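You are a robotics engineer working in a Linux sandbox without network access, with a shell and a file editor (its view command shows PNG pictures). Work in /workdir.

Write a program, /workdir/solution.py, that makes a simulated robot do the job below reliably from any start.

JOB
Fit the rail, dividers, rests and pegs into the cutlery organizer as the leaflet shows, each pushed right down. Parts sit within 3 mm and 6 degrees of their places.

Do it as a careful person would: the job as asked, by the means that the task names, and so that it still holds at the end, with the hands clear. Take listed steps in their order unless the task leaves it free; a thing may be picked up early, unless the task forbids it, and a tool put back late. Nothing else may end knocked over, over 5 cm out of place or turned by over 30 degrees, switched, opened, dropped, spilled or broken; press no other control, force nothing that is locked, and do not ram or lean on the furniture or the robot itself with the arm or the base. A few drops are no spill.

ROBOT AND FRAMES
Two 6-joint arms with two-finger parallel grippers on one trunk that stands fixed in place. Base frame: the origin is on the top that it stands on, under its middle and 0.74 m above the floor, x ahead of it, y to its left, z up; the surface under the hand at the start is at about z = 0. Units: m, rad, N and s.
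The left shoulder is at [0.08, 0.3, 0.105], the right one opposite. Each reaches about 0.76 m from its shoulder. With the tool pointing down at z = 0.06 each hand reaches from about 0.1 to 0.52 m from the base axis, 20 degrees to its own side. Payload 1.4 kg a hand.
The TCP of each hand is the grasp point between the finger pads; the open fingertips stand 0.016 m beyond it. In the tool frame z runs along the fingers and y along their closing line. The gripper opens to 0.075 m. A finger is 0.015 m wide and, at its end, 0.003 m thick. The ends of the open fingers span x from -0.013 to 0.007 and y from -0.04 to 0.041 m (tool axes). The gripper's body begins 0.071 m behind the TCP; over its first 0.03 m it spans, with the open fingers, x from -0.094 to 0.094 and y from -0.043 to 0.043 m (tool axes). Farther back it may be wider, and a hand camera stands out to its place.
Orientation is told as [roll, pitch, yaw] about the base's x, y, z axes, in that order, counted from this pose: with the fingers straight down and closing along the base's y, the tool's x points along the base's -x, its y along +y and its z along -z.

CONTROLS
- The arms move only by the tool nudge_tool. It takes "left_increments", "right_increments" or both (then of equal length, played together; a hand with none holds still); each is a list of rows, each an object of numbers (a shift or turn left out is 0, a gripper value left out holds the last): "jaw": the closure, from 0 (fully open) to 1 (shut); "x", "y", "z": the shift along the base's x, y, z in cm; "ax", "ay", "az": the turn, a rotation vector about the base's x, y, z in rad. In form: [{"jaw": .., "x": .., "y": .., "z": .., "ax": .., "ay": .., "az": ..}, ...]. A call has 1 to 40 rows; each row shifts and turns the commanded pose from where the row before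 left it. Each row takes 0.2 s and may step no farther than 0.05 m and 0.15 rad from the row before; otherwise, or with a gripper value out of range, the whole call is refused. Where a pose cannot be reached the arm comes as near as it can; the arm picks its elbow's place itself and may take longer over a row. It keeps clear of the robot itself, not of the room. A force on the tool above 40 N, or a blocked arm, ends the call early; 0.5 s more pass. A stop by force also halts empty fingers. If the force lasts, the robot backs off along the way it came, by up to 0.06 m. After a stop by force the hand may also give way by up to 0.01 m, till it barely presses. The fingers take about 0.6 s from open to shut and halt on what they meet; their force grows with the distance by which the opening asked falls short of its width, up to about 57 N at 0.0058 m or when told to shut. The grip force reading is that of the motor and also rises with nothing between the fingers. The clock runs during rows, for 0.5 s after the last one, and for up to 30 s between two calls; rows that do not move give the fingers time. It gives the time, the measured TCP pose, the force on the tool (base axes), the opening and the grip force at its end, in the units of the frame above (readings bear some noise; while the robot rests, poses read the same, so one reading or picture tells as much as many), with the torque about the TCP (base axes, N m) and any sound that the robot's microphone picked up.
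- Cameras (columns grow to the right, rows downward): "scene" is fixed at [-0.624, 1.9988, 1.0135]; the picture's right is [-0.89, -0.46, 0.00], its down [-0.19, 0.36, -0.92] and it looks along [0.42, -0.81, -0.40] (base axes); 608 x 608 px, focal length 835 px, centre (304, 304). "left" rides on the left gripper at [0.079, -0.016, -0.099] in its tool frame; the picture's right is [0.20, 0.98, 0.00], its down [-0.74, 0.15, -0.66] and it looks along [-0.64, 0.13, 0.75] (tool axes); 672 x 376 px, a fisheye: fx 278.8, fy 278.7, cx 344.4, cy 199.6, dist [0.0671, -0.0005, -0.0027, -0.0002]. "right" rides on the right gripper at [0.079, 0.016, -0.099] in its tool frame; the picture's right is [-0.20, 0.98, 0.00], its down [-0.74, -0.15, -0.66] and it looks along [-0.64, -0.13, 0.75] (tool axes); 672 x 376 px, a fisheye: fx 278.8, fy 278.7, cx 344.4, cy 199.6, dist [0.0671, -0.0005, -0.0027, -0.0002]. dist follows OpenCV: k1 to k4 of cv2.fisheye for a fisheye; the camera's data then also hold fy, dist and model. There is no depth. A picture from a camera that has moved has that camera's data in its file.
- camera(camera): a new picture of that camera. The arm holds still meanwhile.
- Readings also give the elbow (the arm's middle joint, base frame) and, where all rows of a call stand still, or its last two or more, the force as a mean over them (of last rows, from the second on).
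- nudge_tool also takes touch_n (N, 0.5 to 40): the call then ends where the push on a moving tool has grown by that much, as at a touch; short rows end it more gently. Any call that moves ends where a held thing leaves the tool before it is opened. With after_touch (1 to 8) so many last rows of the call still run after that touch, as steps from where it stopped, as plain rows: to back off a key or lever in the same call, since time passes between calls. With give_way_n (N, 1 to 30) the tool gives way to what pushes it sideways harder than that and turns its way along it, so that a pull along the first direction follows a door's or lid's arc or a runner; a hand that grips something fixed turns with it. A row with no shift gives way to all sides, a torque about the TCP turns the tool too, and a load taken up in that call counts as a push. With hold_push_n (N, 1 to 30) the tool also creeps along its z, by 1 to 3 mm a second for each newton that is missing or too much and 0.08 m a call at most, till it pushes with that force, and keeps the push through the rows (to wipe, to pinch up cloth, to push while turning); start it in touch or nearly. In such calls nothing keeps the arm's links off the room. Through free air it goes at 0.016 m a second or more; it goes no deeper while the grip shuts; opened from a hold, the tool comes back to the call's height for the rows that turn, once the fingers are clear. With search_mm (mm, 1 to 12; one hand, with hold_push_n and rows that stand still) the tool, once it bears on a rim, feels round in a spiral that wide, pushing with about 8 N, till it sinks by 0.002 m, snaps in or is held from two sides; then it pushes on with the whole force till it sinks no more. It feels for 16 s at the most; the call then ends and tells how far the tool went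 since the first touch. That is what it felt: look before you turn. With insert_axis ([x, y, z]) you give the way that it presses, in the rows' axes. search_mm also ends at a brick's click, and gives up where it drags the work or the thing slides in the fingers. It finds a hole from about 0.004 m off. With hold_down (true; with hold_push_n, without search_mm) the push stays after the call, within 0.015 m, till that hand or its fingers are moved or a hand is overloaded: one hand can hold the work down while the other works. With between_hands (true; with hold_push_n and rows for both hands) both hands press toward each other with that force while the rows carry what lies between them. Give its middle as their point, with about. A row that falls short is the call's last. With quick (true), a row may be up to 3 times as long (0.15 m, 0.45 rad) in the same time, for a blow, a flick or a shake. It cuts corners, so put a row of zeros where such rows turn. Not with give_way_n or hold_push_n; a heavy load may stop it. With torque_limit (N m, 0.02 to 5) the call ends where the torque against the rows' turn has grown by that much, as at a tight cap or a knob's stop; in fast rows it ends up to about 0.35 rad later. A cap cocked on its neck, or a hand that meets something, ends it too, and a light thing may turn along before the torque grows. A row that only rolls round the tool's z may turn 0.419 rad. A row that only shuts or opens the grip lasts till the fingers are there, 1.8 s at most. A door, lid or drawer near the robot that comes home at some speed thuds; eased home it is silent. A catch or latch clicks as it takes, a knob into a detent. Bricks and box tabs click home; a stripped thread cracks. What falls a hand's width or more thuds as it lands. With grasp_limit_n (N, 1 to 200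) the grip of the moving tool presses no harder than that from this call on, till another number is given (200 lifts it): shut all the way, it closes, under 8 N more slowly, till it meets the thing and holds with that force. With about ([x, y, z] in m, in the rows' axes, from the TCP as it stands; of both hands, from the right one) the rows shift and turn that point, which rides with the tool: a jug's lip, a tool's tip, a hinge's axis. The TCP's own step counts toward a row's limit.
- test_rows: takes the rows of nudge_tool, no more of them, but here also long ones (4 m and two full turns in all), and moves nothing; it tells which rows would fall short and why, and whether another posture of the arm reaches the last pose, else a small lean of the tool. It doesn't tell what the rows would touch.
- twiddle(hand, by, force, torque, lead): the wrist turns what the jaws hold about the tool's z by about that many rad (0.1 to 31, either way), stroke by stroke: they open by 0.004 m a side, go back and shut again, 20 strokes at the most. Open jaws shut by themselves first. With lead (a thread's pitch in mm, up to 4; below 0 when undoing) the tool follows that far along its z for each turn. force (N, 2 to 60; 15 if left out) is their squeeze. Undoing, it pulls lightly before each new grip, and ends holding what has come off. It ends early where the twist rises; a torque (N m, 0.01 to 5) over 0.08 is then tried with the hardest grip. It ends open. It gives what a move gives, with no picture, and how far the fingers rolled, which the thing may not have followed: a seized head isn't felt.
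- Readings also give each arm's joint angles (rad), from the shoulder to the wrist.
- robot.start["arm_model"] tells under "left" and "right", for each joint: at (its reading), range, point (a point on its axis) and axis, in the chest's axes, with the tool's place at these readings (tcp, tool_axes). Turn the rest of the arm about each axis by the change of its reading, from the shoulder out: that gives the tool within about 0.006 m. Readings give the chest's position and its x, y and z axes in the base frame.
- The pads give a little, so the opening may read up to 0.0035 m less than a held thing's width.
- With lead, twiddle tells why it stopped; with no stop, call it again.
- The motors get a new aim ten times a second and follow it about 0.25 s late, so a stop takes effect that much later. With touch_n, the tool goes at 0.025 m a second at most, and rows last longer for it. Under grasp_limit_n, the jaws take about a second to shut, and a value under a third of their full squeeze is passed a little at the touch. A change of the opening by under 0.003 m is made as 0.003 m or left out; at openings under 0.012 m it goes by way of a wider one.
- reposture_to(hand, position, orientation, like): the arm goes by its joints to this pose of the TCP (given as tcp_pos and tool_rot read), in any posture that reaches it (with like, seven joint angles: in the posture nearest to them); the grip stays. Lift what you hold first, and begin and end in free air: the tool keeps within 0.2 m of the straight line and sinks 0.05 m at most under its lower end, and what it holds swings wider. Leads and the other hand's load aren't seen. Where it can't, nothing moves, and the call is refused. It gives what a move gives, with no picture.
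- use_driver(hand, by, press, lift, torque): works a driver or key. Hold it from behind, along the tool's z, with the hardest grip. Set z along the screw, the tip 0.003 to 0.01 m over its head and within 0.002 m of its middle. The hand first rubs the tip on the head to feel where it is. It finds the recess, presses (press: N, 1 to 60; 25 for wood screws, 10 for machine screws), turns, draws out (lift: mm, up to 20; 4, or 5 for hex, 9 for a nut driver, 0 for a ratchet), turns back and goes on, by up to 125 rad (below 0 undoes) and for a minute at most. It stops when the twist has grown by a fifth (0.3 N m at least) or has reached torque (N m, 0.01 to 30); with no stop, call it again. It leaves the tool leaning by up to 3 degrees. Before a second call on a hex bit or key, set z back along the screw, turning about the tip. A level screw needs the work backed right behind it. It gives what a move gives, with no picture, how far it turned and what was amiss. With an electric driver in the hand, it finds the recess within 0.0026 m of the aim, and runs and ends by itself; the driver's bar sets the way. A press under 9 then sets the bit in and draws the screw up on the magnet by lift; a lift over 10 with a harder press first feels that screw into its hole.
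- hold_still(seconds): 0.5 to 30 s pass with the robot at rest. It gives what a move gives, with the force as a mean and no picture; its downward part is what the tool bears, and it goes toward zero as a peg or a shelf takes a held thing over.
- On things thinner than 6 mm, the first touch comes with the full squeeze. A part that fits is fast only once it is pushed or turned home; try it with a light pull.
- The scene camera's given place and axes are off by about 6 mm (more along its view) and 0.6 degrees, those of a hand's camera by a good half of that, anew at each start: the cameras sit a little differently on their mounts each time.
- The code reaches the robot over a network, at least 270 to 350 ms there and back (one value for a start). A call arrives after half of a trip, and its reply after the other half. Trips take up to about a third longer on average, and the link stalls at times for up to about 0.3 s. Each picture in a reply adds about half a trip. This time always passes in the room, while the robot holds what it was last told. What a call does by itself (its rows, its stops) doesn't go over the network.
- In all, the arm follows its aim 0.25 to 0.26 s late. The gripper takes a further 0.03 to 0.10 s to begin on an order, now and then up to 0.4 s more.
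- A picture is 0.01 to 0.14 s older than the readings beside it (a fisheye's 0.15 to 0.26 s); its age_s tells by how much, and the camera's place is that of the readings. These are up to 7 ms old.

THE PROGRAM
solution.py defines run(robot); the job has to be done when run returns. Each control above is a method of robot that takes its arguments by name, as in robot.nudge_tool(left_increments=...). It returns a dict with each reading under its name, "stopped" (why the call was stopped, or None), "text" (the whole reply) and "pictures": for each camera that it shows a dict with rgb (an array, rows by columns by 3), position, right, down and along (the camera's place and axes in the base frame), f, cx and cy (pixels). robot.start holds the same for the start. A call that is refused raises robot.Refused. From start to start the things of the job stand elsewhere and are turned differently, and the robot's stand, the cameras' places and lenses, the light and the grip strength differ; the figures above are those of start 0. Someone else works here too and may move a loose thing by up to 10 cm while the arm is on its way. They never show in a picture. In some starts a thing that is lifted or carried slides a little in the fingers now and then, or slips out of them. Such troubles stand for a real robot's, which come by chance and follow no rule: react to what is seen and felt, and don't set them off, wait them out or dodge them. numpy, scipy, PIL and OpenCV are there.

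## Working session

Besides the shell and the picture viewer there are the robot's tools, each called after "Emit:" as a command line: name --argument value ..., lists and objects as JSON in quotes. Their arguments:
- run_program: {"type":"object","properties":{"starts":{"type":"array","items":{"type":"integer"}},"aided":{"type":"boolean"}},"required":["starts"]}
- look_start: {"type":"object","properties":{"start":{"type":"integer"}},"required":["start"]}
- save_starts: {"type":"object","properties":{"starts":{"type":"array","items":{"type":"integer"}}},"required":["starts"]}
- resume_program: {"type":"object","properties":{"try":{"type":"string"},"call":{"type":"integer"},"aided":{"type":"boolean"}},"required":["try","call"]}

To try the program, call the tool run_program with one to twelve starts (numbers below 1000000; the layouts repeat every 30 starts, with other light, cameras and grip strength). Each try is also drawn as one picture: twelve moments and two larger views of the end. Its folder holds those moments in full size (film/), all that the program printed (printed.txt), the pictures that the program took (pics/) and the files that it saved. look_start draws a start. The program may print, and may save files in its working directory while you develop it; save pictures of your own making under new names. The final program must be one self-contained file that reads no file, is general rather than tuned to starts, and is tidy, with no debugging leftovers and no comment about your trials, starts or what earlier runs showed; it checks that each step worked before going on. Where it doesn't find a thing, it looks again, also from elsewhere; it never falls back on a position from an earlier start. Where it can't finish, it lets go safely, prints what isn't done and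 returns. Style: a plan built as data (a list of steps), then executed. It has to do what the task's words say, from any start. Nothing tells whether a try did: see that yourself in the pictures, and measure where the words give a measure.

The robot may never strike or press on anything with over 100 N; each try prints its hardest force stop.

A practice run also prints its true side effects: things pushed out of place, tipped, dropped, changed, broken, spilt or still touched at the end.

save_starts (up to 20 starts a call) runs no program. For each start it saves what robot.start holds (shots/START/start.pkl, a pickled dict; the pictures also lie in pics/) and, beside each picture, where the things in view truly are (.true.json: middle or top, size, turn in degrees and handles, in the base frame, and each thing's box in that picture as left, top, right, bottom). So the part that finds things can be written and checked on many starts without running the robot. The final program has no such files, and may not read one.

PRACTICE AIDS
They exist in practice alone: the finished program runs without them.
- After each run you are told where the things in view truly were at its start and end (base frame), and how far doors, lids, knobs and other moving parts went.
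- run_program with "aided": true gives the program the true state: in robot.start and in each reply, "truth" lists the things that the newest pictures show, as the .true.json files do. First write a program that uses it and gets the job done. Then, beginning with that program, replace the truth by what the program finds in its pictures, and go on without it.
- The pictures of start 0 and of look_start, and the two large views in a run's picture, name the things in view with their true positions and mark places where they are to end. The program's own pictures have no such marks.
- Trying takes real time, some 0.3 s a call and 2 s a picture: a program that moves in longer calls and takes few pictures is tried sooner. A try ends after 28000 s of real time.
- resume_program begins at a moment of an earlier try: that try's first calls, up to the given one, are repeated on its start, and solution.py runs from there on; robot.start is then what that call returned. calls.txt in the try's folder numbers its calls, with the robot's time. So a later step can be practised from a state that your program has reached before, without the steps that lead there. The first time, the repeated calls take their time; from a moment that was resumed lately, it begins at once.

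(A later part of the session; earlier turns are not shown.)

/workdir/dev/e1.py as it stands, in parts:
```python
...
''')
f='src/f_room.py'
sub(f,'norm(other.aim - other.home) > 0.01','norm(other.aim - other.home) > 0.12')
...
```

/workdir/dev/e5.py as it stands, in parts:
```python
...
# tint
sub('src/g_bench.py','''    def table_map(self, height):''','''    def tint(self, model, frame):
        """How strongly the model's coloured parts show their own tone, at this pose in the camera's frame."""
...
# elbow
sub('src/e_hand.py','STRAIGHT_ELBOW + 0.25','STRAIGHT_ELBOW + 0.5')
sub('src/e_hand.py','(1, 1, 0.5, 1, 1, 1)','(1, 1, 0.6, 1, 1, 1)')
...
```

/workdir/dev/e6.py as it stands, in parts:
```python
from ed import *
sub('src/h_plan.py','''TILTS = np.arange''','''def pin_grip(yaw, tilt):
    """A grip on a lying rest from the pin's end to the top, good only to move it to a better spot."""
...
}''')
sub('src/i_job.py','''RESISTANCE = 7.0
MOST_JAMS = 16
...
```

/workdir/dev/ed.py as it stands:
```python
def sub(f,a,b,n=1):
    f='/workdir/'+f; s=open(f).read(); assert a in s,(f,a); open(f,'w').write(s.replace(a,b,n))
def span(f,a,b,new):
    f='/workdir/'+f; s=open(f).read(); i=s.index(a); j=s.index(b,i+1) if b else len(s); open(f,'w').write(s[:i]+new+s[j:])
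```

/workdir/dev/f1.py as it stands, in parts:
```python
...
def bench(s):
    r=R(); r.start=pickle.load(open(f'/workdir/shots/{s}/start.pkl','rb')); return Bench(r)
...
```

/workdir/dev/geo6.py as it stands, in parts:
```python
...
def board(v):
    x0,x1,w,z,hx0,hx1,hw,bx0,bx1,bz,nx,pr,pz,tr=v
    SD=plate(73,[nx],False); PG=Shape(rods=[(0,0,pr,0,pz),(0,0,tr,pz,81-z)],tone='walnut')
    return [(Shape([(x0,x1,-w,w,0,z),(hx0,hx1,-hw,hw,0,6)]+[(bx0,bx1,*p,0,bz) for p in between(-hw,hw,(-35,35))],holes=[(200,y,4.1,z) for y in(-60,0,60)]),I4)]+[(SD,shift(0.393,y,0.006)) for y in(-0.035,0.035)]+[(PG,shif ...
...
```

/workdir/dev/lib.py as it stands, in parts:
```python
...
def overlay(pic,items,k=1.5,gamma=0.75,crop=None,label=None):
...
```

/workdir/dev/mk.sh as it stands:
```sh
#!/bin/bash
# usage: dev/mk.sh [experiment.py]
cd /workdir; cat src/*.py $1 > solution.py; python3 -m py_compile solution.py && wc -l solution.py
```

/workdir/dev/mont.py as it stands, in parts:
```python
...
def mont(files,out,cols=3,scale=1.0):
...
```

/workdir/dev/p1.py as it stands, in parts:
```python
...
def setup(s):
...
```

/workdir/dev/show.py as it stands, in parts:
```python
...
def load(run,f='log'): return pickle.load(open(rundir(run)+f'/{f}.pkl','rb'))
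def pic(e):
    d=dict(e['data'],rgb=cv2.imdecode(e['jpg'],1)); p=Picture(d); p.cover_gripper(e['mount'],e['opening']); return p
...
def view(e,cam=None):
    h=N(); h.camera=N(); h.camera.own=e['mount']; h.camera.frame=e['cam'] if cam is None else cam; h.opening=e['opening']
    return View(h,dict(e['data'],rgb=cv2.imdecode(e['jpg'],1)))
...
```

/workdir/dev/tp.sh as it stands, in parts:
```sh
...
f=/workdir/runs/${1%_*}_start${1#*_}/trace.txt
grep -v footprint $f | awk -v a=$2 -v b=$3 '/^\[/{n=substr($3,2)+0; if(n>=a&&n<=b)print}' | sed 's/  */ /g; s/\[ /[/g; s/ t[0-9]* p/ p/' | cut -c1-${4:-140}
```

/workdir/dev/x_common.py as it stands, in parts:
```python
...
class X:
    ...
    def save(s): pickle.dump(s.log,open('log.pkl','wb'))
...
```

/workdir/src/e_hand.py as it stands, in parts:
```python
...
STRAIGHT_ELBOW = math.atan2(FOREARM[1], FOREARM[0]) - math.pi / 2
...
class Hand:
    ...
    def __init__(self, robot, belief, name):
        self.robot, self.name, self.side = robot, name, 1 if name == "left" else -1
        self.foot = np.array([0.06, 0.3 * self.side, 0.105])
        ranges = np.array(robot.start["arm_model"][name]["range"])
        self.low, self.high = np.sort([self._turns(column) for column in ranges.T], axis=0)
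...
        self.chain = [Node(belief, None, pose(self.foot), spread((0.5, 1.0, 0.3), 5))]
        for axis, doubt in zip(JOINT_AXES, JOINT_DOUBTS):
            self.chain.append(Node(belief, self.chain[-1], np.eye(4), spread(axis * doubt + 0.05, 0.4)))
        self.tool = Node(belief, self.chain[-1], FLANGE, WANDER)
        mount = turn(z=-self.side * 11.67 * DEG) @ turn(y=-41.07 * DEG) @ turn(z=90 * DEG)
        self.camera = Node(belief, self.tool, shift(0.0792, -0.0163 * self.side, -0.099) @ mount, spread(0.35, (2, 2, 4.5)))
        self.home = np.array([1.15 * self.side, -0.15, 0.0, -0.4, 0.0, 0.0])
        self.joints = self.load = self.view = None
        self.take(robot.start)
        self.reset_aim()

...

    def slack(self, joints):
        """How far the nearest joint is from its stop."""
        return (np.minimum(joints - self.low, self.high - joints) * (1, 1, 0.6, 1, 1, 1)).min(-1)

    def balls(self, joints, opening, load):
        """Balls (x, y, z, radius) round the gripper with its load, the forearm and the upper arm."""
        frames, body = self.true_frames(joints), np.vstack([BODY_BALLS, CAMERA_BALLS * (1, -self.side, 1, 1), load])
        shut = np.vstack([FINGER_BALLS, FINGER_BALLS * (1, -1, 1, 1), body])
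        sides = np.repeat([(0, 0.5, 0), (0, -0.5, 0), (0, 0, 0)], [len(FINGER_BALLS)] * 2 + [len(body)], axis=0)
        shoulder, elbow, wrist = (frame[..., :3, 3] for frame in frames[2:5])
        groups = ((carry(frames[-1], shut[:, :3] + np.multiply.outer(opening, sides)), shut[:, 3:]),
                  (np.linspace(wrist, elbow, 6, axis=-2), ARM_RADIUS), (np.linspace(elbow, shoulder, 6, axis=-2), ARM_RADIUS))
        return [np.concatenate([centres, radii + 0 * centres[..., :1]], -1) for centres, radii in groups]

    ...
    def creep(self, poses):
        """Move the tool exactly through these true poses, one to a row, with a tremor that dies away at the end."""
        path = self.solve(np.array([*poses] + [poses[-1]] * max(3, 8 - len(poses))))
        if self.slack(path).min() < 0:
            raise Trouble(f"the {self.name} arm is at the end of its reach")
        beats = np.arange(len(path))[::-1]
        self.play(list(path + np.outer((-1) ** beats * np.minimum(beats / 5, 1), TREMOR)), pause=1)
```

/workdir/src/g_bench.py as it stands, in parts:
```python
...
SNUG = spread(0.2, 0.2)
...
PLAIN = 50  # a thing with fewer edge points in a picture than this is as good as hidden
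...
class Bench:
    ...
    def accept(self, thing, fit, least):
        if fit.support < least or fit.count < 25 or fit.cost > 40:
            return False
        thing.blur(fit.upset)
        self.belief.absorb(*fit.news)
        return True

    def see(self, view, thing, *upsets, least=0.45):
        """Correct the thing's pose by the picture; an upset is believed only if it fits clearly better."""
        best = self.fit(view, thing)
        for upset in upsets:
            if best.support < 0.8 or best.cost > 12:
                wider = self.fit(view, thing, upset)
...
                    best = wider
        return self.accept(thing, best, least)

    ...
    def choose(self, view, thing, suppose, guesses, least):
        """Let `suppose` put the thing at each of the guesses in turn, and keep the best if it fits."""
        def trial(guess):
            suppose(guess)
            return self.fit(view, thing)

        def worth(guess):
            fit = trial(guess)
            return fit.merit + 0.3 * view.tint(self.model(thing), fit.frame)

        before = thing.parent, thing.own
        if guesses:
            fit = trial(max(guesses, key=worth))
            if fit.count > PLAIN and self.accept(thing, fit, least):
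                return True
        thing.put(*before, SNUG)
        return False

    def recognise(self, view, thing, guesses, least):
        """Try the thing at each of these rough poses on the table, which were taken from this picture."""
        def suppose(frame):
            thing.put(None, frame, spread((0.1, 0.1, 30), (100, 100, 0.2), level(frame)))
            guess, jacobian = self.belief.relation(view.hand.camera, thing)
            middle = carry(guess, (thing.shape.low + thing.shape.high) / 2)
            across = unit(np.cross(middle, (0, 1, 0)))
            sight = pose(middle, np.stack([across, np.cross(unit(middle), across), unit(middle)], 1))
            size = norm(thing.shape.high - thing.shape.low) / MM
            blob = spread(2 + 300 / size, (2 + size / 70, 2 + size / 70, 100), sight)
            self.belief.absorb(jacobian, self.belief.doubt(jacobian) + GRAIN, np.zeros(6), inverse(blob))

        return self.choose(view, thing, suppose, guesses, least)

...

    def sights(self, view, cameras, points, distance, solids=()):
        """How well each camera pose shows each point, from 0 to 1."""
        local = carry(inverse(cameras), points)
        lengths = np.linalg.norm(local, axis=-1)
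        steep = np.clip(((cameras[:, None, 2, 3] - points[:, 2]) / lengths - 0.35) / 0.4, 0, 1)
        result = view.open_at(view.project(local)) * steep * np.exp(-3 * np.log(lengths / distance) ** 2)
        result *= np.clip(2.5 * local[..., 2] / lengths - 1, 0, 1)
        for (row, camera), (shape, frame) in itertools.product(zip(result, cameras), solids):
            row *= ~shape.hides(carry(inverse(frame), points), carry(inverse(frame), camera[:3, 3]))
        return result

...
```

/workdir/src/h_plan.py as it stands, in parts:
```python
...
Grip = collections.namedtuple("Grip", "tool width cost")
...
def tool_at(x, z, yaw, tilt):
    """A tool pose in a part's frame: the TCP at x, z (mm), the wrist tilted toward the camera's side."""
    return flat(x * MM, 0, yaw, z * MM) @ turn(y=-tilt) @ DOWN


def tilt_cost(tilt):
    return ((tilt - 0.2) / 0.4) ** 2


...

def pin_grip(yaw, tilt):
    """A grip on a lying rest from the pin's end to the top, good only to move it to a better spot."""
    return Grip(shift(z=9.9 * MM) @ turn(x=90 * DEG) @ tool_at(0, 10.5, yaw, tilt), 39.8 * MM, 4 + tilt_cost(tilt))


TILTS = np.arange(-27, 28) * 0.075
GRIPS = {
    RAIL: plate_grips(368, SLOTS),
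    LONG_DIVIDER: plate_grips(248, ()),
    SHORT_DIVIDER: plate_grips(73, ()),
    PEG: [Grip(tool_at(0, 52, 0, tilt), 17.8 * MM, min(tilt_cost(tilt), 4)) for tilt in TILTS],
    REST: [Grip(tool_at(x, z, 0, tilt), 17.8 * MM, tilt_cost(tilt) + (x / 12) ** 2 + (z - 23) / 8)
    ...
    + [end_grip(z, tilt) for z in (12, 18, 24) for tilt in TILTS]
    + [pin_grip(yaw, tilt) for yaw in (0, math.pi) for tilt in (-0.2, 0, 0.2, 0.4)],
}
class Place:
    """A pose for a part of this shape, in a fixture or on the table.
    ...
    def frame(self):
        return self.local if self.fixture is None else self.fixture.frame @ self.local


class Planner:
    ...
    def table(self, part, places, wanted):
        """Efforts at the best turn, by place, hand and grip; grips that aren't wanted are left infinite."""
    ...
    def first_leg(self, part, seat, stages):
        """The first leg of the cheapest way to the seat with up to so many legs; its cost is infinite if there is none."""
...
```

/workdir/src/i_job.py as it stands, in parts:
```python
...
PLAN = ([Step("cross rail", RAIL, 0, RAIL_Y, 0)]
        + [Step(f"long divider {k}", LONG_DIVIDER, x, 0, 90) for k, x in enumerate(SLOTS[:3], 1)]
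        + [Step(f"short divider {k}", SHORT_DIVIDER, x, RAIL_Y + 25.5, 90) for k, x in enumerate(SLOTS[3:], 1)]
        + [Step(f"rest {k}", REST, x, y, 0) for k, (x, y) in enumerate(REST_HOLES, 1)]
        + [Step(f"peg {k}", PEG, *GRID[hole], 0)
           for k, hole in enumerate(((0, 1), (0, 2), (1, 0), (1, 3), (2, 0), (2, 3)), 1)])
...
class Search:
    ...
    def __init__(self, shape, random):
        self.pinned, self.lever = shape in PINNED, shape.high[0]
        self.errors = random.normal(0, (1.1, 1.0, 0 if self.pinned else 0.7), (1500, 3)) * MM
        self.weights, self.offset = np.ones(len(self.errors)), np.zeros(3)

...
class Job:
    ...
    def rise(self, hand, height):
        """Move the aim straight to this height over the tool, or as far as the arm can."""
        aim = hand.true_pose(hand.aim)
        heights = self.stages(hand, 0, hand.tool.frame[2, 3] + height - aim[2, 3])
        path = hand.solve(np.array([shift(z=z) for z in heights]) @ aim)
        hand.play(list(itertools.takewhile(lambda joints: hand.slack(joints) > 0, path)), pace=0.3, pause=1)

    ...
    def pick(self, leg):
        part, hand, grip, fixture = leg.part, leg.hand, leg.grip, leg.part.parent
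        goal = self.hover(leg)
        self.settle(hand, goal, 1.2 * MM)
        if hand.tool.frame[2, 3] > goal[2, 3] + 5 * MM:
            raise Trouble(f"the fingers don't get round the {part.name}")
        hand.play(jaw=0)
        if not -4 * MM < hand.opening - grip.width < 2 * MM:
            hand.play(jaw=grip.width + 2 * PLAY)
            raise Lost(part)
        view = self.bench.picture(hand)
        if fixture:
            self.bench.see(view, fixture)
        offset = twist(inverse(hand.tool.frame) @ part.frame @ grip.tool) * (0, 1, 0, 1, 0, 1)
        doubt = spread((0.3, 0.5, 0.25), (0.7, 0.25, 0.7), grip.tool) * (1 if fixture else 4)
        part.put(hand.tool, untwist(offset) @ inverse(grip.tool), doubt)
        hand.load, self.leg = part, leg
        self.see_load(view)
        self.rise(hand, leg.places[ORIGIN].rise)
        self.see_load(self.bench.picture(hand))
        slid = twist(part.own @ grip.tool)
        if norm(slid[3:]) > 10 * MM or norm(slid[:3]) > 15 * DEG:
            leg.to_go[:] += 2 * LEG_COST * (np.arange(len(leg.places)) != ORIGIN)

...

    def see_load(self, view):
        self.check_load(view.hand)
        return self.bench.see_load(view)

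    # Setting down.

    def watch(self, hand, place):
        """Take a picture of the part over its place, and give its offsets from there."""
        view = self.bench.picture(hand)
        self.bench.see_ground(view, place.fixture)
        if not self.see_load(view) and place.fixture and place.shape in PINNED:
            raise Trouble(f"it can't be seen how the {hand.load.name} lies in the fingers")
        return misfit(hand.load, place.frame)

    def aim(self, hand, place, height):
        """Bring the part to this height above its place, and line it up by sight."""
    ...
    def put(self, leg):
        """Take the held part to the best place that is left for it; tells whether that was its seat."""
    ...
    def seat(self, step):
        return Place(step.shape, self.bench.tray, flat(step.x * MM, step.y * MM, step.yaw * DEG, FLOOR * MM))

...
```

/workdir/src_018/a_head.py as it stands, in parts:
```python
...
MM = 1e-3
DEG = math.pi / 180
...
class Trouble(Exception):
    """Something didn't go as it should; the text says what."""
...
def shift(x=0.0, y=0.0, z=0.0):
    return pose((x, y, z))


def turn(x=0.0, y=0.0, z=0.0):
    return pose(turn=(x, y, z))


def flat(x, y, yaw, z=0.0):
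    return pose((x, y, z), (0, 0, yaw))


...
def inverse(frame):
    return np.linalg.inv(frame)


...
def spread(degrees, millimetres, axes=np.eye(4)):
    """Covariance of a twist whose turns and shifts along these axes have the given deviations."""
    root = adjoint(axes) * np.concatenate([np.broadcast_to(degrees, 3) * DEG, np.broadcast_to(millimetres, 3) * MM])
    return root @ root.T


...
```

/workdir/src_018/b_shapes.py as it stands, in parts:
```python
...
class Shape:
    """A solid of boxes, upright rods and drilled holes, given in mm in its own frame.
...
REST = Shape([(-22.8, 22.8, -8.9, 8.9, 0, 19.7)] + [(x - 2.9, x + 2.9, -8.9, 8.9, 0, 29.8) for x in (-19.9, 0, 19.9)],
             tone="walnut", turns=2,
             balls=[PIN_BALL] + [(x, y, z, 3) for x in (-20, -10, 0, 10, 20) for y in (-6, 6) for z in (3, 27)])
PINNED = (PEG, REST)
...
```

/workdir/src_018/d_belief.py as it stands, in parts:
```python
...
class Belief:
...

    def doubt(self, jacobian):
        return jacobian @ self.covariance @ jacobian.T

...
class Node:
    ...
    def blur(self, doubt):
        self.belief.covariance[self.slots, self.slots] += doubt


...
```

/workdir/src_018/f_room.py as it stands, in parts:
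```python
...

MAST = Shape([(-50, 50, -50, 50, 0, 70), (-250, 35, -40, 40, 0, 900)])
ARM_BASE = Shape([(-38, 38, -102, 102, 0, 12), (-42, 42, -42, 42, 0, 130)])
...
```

```bash
cd /workdir; grep -n "examine\|fit rest" runs/020_start11/trace.txt | head -12 | cut -c1-120; grep "END rest" runs/020_start11/trace.txt; for r in 017_9 018_1 017_1; do echo $r; grep -E "fit (rail|long divider|short divider|peg|rest) .*WIDE *$" runs/${r%_*}_start${r#*_}/trace.txt | sed 's/  */ /g; s/\[ /[/g; s/ t[0-9]* p/ p/' | head -14; done
```

```text
32:[36 t146 p15] examine [101.1 -16.3  20. ]
33:[38 t149 p16]    fit rest 0.70 n278 c2 [ 0.5  0.6  1.5  0.4 -2.6  0.4]  
35:[38 t149 p16] examine [ 47.9 -96.6  20. ]
36:[40 t153 p17]    fit rest 0.70 n135 c0 [0.6 0.5 0.3 0.1 0.1 3.1]  
38:[40 t153 p17] examine [-30.3 123.8  20. ]
39:[42 t161 p18]    fit rest 0.87 n137 c1 [-0.2 -0.3  0.9 -0.   0.  -3.3]  
234:[312 t823 p75]    fit rest 0.71 n325 c1 [-0.9  0.5 -0.5 -0.1  0.   0.2]  
235:[315 t830 p76]    fit rest 0.83 n112 c1 [-1.   0.1  0.5 -0.2  0.6 -0.1]  
236:[317 t835 p77]    fit rest 0.83 n115 c0 [ 0.   0.   0.  -0.1  0.   0. ]  
242:[320 t847 p78]    fit rest 0.51 n116 c2 [-4.8 -0.1 -1.2 -0.   3.1  0. ] WIDE 
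245:[322 t852 p79]    fit rest 0.80 n112 c6 [ 3.5 -0.1 -0.1  0.1 -3.5 -0. ] WIDE 
248:[324 t856 p80]    fit rest 0.78 n111 c0 [ 1.1 -0.   0.8 -0.  -1.3 -0. ] WIDE 
[425 t1115 p100] END rest [ 86.5 -17.1   8.8] yaw -98.2 tilt 90.0
[425 t1115 p100] END rest [293.4 329.   30.2] yaw -92.8 tilt 0.1
[425 t1115 p100] END rest [296.  388.3  30.3] yaw -94.6 tilt 0.1
017_9
[41 p17] fit rail 0.73 n200 c4 [-3.2 0.1 -8.3 -0.1 4.3 0. ] WIDE 
[51 p19] fit rail 0.78 n193 c1 [-0.1 0.1 0.4 -0. -0.2 -0. ] WIDE 
[54 p20] fit rail 0.81 n192 c3 [1.5 -0. 1.2 -0. -3. -0. ] WIDE 
[61 p22] fit rail 0.77 n190 c0 [0.4 0. 0.2 -0. -0.3 -0. ] WIDE 
[66 p23] fit rail 0.80 n190 c1 [0.9 0. 1.4 -0. -1.2 -0. ] WIDE 
[81 p27] fit rail 0.77 n173 c1 [-1.4 -0. -0.3 -0. 1.1 0. ] WIDE 
[129 p41] fit long divider 0.89 n94 c3 [0.9 0.2 1.1 0. -1.3 -0. ] WIDE 
[131 p42] fit long divider 0.88 n150 c21 [-1.5 -0.5 -1.8 -0.9 1.4 0.1] WIDE 
[160 p49] fit long divider 0.80 n128 c3 [-0.1 -0.3 -0.6 -0.5 0.1 0. ] WIDE 
[196 p59] fit short divider 0.74 n111 c1 [-0.9 0. 0.2 0. -0.1 0.1] WIDE 
[259 p76] fit rest 0.89 n162 c2 [-0.2 0.3 -6.1 0.2 -0.4 0.4] WIDE 
[288 p83] fit rest 0.82 n71 c7 [-1.3 0.4 4.8 0.1 0.2 0.2] WIDE 
[331 p95] fit rest 0.74 n85 c16 [-2.4 0.2 1.8 0. 6.2 -0. ] WIDE 
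[334 p96] fit rest 0.74 n124 c5 [0.7 -0.1 -1.8 -0. -3.2 -0. ] WIDE 
018_1
[61 p22] fit rail 0.71 n139 c4 [0.6 0.2 -1.8 -0. 1.1 -0. ] WIDE 
[69 p25] fit long divider 0.80 n82 c15 [-4.8 -1.4 -6.6 0.1 1.9 -0.7] WIDE 
[85 p31] fit long divider 0.80 n139 c2 [1.5 0.1 3.9 0. -2.7 0. ] WIDE 
[87 p32] fit long divider 0.82 n137 c3 [1.9 0.1 4.1 0. -2.7 0. ] WIDE 
[89 p33] fit long divider 0.84 n137 c3 [2. 0.2 4. -0. -2.9 0.1] WIDE 
[91 p34] fit long divider 0.87 n136 c5 [2.1 0.2 4.7 -0. -3.3 0.1] WIDE 
[97 p35] fit long divider 0.92 n135 c5 [2.1 0.2 3.9 -0. -3.4 0.1] WIDE 
[163 p56] fit long divider 0.88 n141 c32 [-3.9 0.1 -8.1 0.5 6.4 -0. ] WIDE 
017_1
[50 p20] fit rail 0.50 n158 c5 [-6.2 0.1 14.3 -0. 1. -0. ] WIDE 
[68 p23] fit rail 0.38 n148 c10 [2. 0.1 4.7 0. -5.6 0. ] WIDE 
[137 p35] fit rail 0.41 n151 c10 [1.9 0. 4.3 -0. -5.8 0. ] WIDE 
[142 p36] fit rail 0.60 n177 c9 [2.5 -0.2 -20.7 -0. 0.4 0. ] WIDE 
[146 p37] fit rail 0.58 n178 c1 [-0.2 -0.1 -0.3 -0. 0.1 0. ] WIDE 
[158 p39] fit rail 0.65 n139 c2 [0.5 0.1 -0.1 -0. 0.6 -0. ] WIDE 
[186 p46] fit long divider 0.68 n118 c2 [0.3 -0.1 1.3 0. -0.4 -0. ] WIDE 
[193 p47] fit long divider 0.80 n83 c10 [-0.6 -0.4 -2.6 0.1 0.7 -0.1] WIDE 
[225 p55] fit long divider 0.69 n135 c1 [0.5 -0.1 1.9 0. -0.7 0. ] WIDE 
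[232 p56] fit long divider 0.73 n121 c2 [0.2 -0.2 -0.5 0. -0.4 -0. ] WIDE 
[349 p86] fit short divider 0.79 n106 c1 [0.7 0.1 2.3 0.1 -3.2 0. ] WIDE 
[373 p94] fit short divider 0.86 n70 c7 [0.5 -0.2 -3.7 -0. -0.2 -0.1] WIDE 
[447 p112] fit rest 0.53 n72 c2 [-3.9 -0. 8.1 -0. -1.8 -0. ] WIDE 
[545 p147] fit rest 0.45 n77 c9 [-6.4 -0.3 22.4 0.1 1.4 0. ] WIDE 
```

```bash
cd /workdir/dev; COLS=2 python3 show.py 020_11 1.0 15 16 17 18; cp ../pics/a.png ../pics/b.png; COLS=3 CROP="(230,110,470,330)" python3 show.py 020_11 1.8 77 78r 78 79r 79 80
```

```text
101
101
```

View /workdir/pics/b.png

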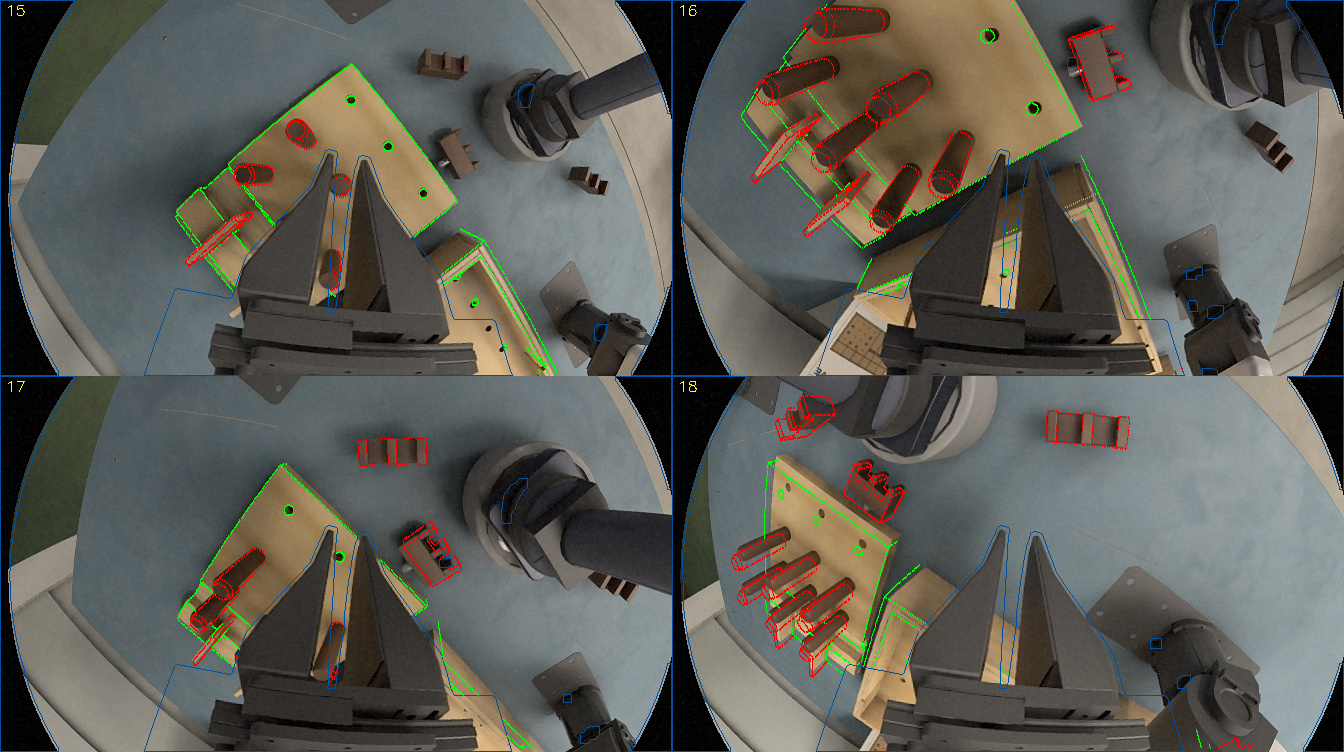

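View /workdir/pics/a.png

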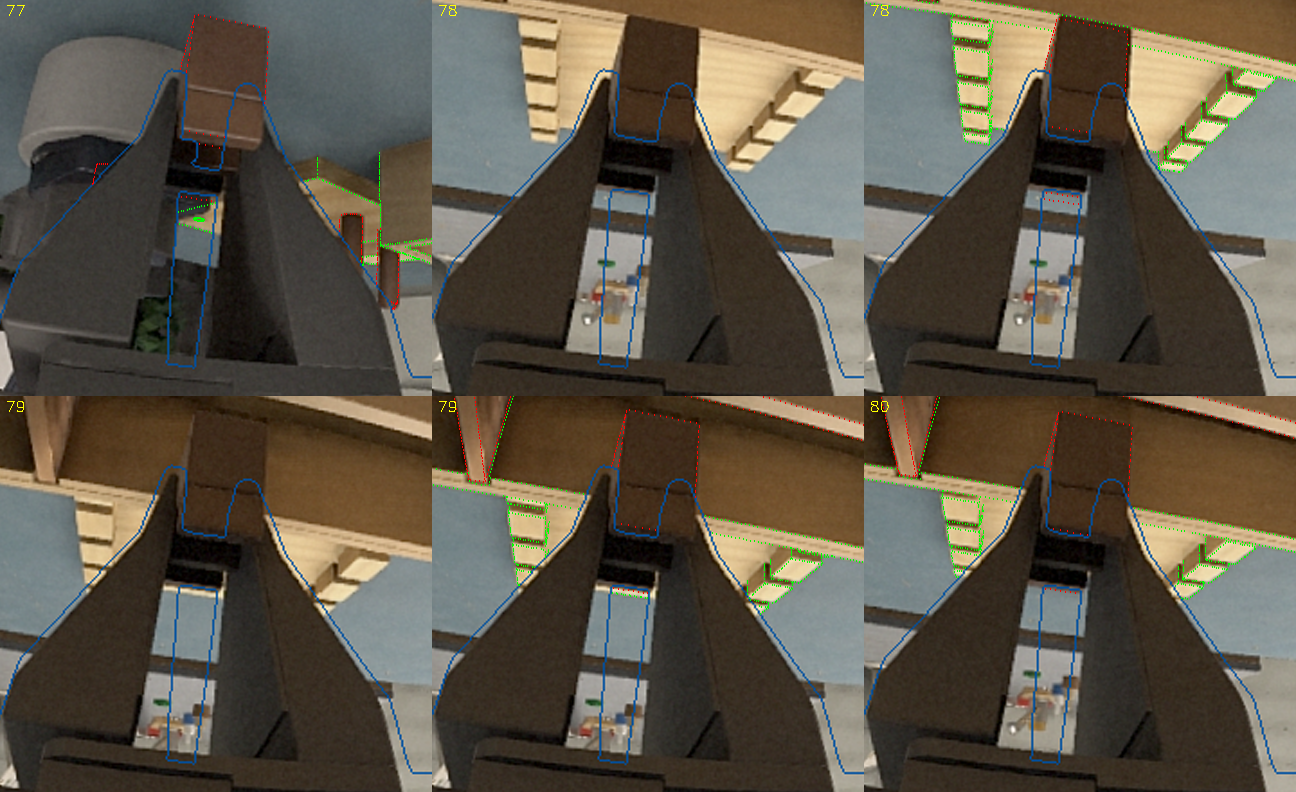

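```bash
cd /workdir/dev; cat > m4.py <<'EOF'
from show import *
L=load('020_11'); ims=[]
M=Shape([(-250,0,-22,22,100,300)],rods=[(0,0,50,0,40),(0,0,38,0,75),(0,0,36,0,125)],tone='dark')
for i,c in ((15,(420,0,672,230)),(16,(420,0,672,230)),(17,(420,40,672,270)),(77,(120,60,372,290))):
    e=L[i]; C=inverse(e['cam']); p=pic(e); ims.append(overlay(p,[(M,C,(0,255,0),C[:3,2])],k=2.2,gamma=0.55,crop=c))
mont(ims,'/workdir/pics/a.png',2)
EOF
python3 m4.py
```

```text
(no output)
```

View /workdir/pics/a.png

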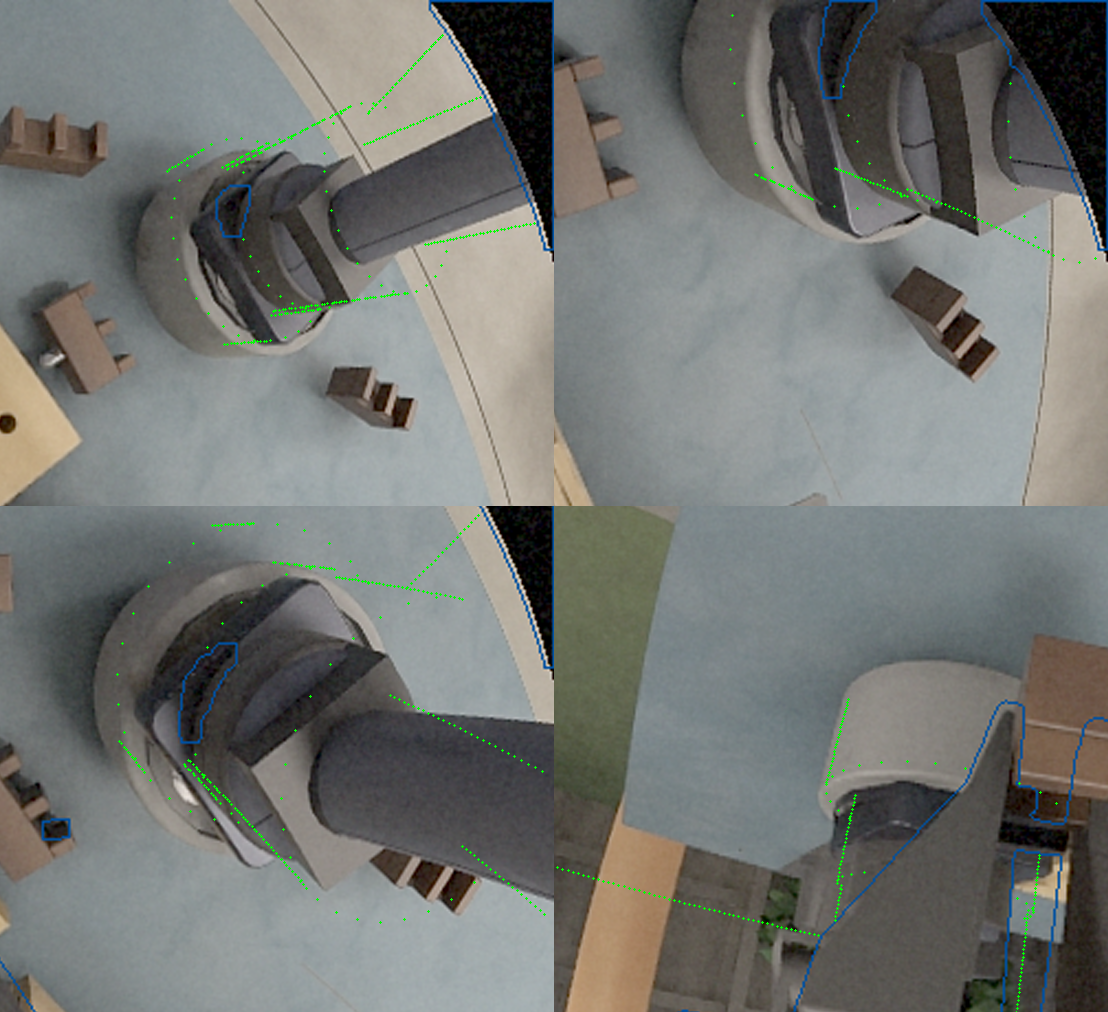

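```bash
cd /workdir/dev; cat > e7.py <<'EOF'
from ed import *
span('src/h_plan.py','def pin_grip(','TILTS = np','''def prong_grip(x, yaw, tilt):
    """A grip on a lying rest, from its underside to an outer prong, good only to move it to a better spot."""
    return Grip(shift(z=14.9 * MM) @ turn(x=90 * DEG) @ tool_at(x, 10.5, yaw, tilt), 29.8 * MM, 4 + tilt_cost(tilt))


''')
sub('src/h_plan.py','[pin_grip(yaw, tilt) for yaw in (0, math.pi) for tilt in (-0.2, 0, 0.2, 0.4)]','[prong_grip(x, yaw, tilt) for x in (-19, 19) for yaw in (0, math.pi) for tilt in (0, 0.2, 0.4)]')
sub('src/f_room.py','MAST = Shape([(-50, 50, -50, 50, 0, 70), (-250, 35, -40, 40, 0, 900)])','MAST = Shape([(-38, 38, -38, 38, 0, 66), (-250, 30, -34, 34, 0, 900)], rods=[(0, 0, 52, 0, 44)])')
sub('src/g_bench.py','''                if wider.merit > best.merit + 0.05 and wider.count > PLAIN:''','''                if wider.count > PLAIN and wider.merit > max(best.merit + 0.04 + 7 / wider.count, 0.45):''')
span('src/g_bench.py','    def see_load(','    def sights(','''    def see_load(self, view):
        """Measure how a held part lies in the fingers, between which it may have slid or swivelled."""
        part = view.hand.load

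        def slip(degrees, millimetres):
            return spread((0, degrees, 0), (millimetres, 0, millimetres), inverse(part.own))

        def suppose(local):
            part.put(view.hand.tool, local, SNUG)
            part.blur(slip(7, 5))

        if self.fit(view, part).count > PLAIN and not self.see(view, part, slip(2, 1.5), slip(8, 6)):
            self.choose(view, part, suppose, [turn(y=k * 12 * DEG) @ part.own for k in range(-6, 7)], 0.65)

''')
span('src/g_bench.py','        before = thing.parent, thing.own','    def recognise(','''        with self.belief.on_trial() as keep:
            fit = trial(max(guesses, key=worth))
            return fit.count > PLAIN and self.accept(thing, fit, least) and keep()

''')
sub('src/d_belief.py','''    def doubt(self, jacobian):''','''    @contextlib.contextmanager
    def on_trial(self):
        """Undo all changes made meanwhile, unless the function that is given out has been called."""
        covariance, states, kept = self.covariance.copy(), [dict(vars(node)) for node in self.nodes], []
        yield lambda: kept.append(True) or True
        if not kept:
            self.covariance = covariance
            for node, state in zip(self.nodes, states):
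                vars(node).update(state)

    def doubt(self, jacobian):''')
sub('src/i_job.py','''        if not self.see_load(view) and place.fixture and place.shape in PINNED:
            raise Trouble(f"it can't be seen how the {hand.load.name} lies in the fingers")
''','''        self.see_load(view)
''')
sub('src/i_job.py','        return self.bench.see_load(view)','        self.bench.see_load(view)')
EOF
python3 e7.py; cat > e8.py <<'EOF'
from ed import *
span('src/d_belief.py','    @contextlib.contextmanager','    def doubt(','''    def save(self):
        return self.covariance.copy(), [dict(vars(node)) for node in self.nodes]

    def restore(self, saved):
        self.covariance, states = saved
        for node, state in zip(self.nodes, states):
            vars(node).update(state)

''')
span('src/g_bench.py','        with self.belief.on_trial()','    def recognise(','''        saved = self.belief.save()
        fit = trial(max(guesses, key=worth))
        if fit.count > PLAIN and self.accept(thing, fit, least):
            return True
        self.belief.restore(saved)
        return False

''')
sub('src/e_hand.py','''        self.low[2] = max(self.low[2], STRAIGHT_ELBOW + 0.5)
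''','''        self.low[2] = STRAIGHT_ELBOW + 0.25
''')
span('src/e_hand.py','    def slack(','    def balls(','''    def reaches(self, joints):
        return ((joints > self.low) & (joints < self.high)).all(-1)

    def slack(self, joints):
        """How far the nearest joint is from its stop; a nearly straight elbow counts as one, for it is inexact."""
        return np.minimum(np.minimum(joints - self.low, self.high - joints).min(-1), 0.6 * (joints[..., 2] - self.low[2] - 0.25))

''')
sub('src/e_hand.py','if self.slack(path).min() < 0:','if not self.reaches(path).all():')
sub('src/i_job.py','itertools.takewhile(lambda joints: hand.slack(joints) > 0, path)','itertools.takewhile(hand.reaches, path)')
EOF
python3 e8.py; cat > p2.py <<'EOF'
from p1 import *
job,T=setup(11); b=job.bench
p=[t for t in b.things if t.shape is REST and t.frame[2,2]<0.5][0]; F=p.frame
for dx in (0,-0.005,-0.0105):
  p.put(None,shift(dx)@F,SNUG); b.board.put(None,flat(0.255+dx,-0.07,0),SNUG)
  E=job.planner.table(p,[Place(REST,None,p.own)],np.ones((2,len(GRIPS[REST])),bool))[0]
  print(dx,np.isfinite(E).sum(1),E.min(1),E.argmin(1),len(GRIPS[REST]))
  print(job.planner.first_leg(p,job.seat(PLAN[7]),3).cost,job.planner.first_leg(p,job.seat(PLAN[7]),4).cost)
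EOF
python3 p2.py
```

```text
0 [6 6] [4.138 4.131] [294 285] 297
34.62949472193332 34.62949472193332
-0.005 [6 6] [4.138 4.139] [294 291] 297
34.642298949913965 34.642298949913965
-0.0105 [1 1] [5.528 6.476] [295 287] 297
38.32126052923422 38.32126052923422
```

```bash
cd /workdir/dev; python3 - <<'EOF'
from ed import *
sub('src/i_job.py','random.normal(0, (1.1, 1.0, 0 if self.pinned else 0.7), (1500, 3)) * MM','random.standard_t(4, (1500, 3)) * (0.9, 0.8, 0 if self.pinned else 0.6) * MM')
EOF
cd ..; dev/mk.sh dev/trace.py
```

```text
1887 solution.py
```

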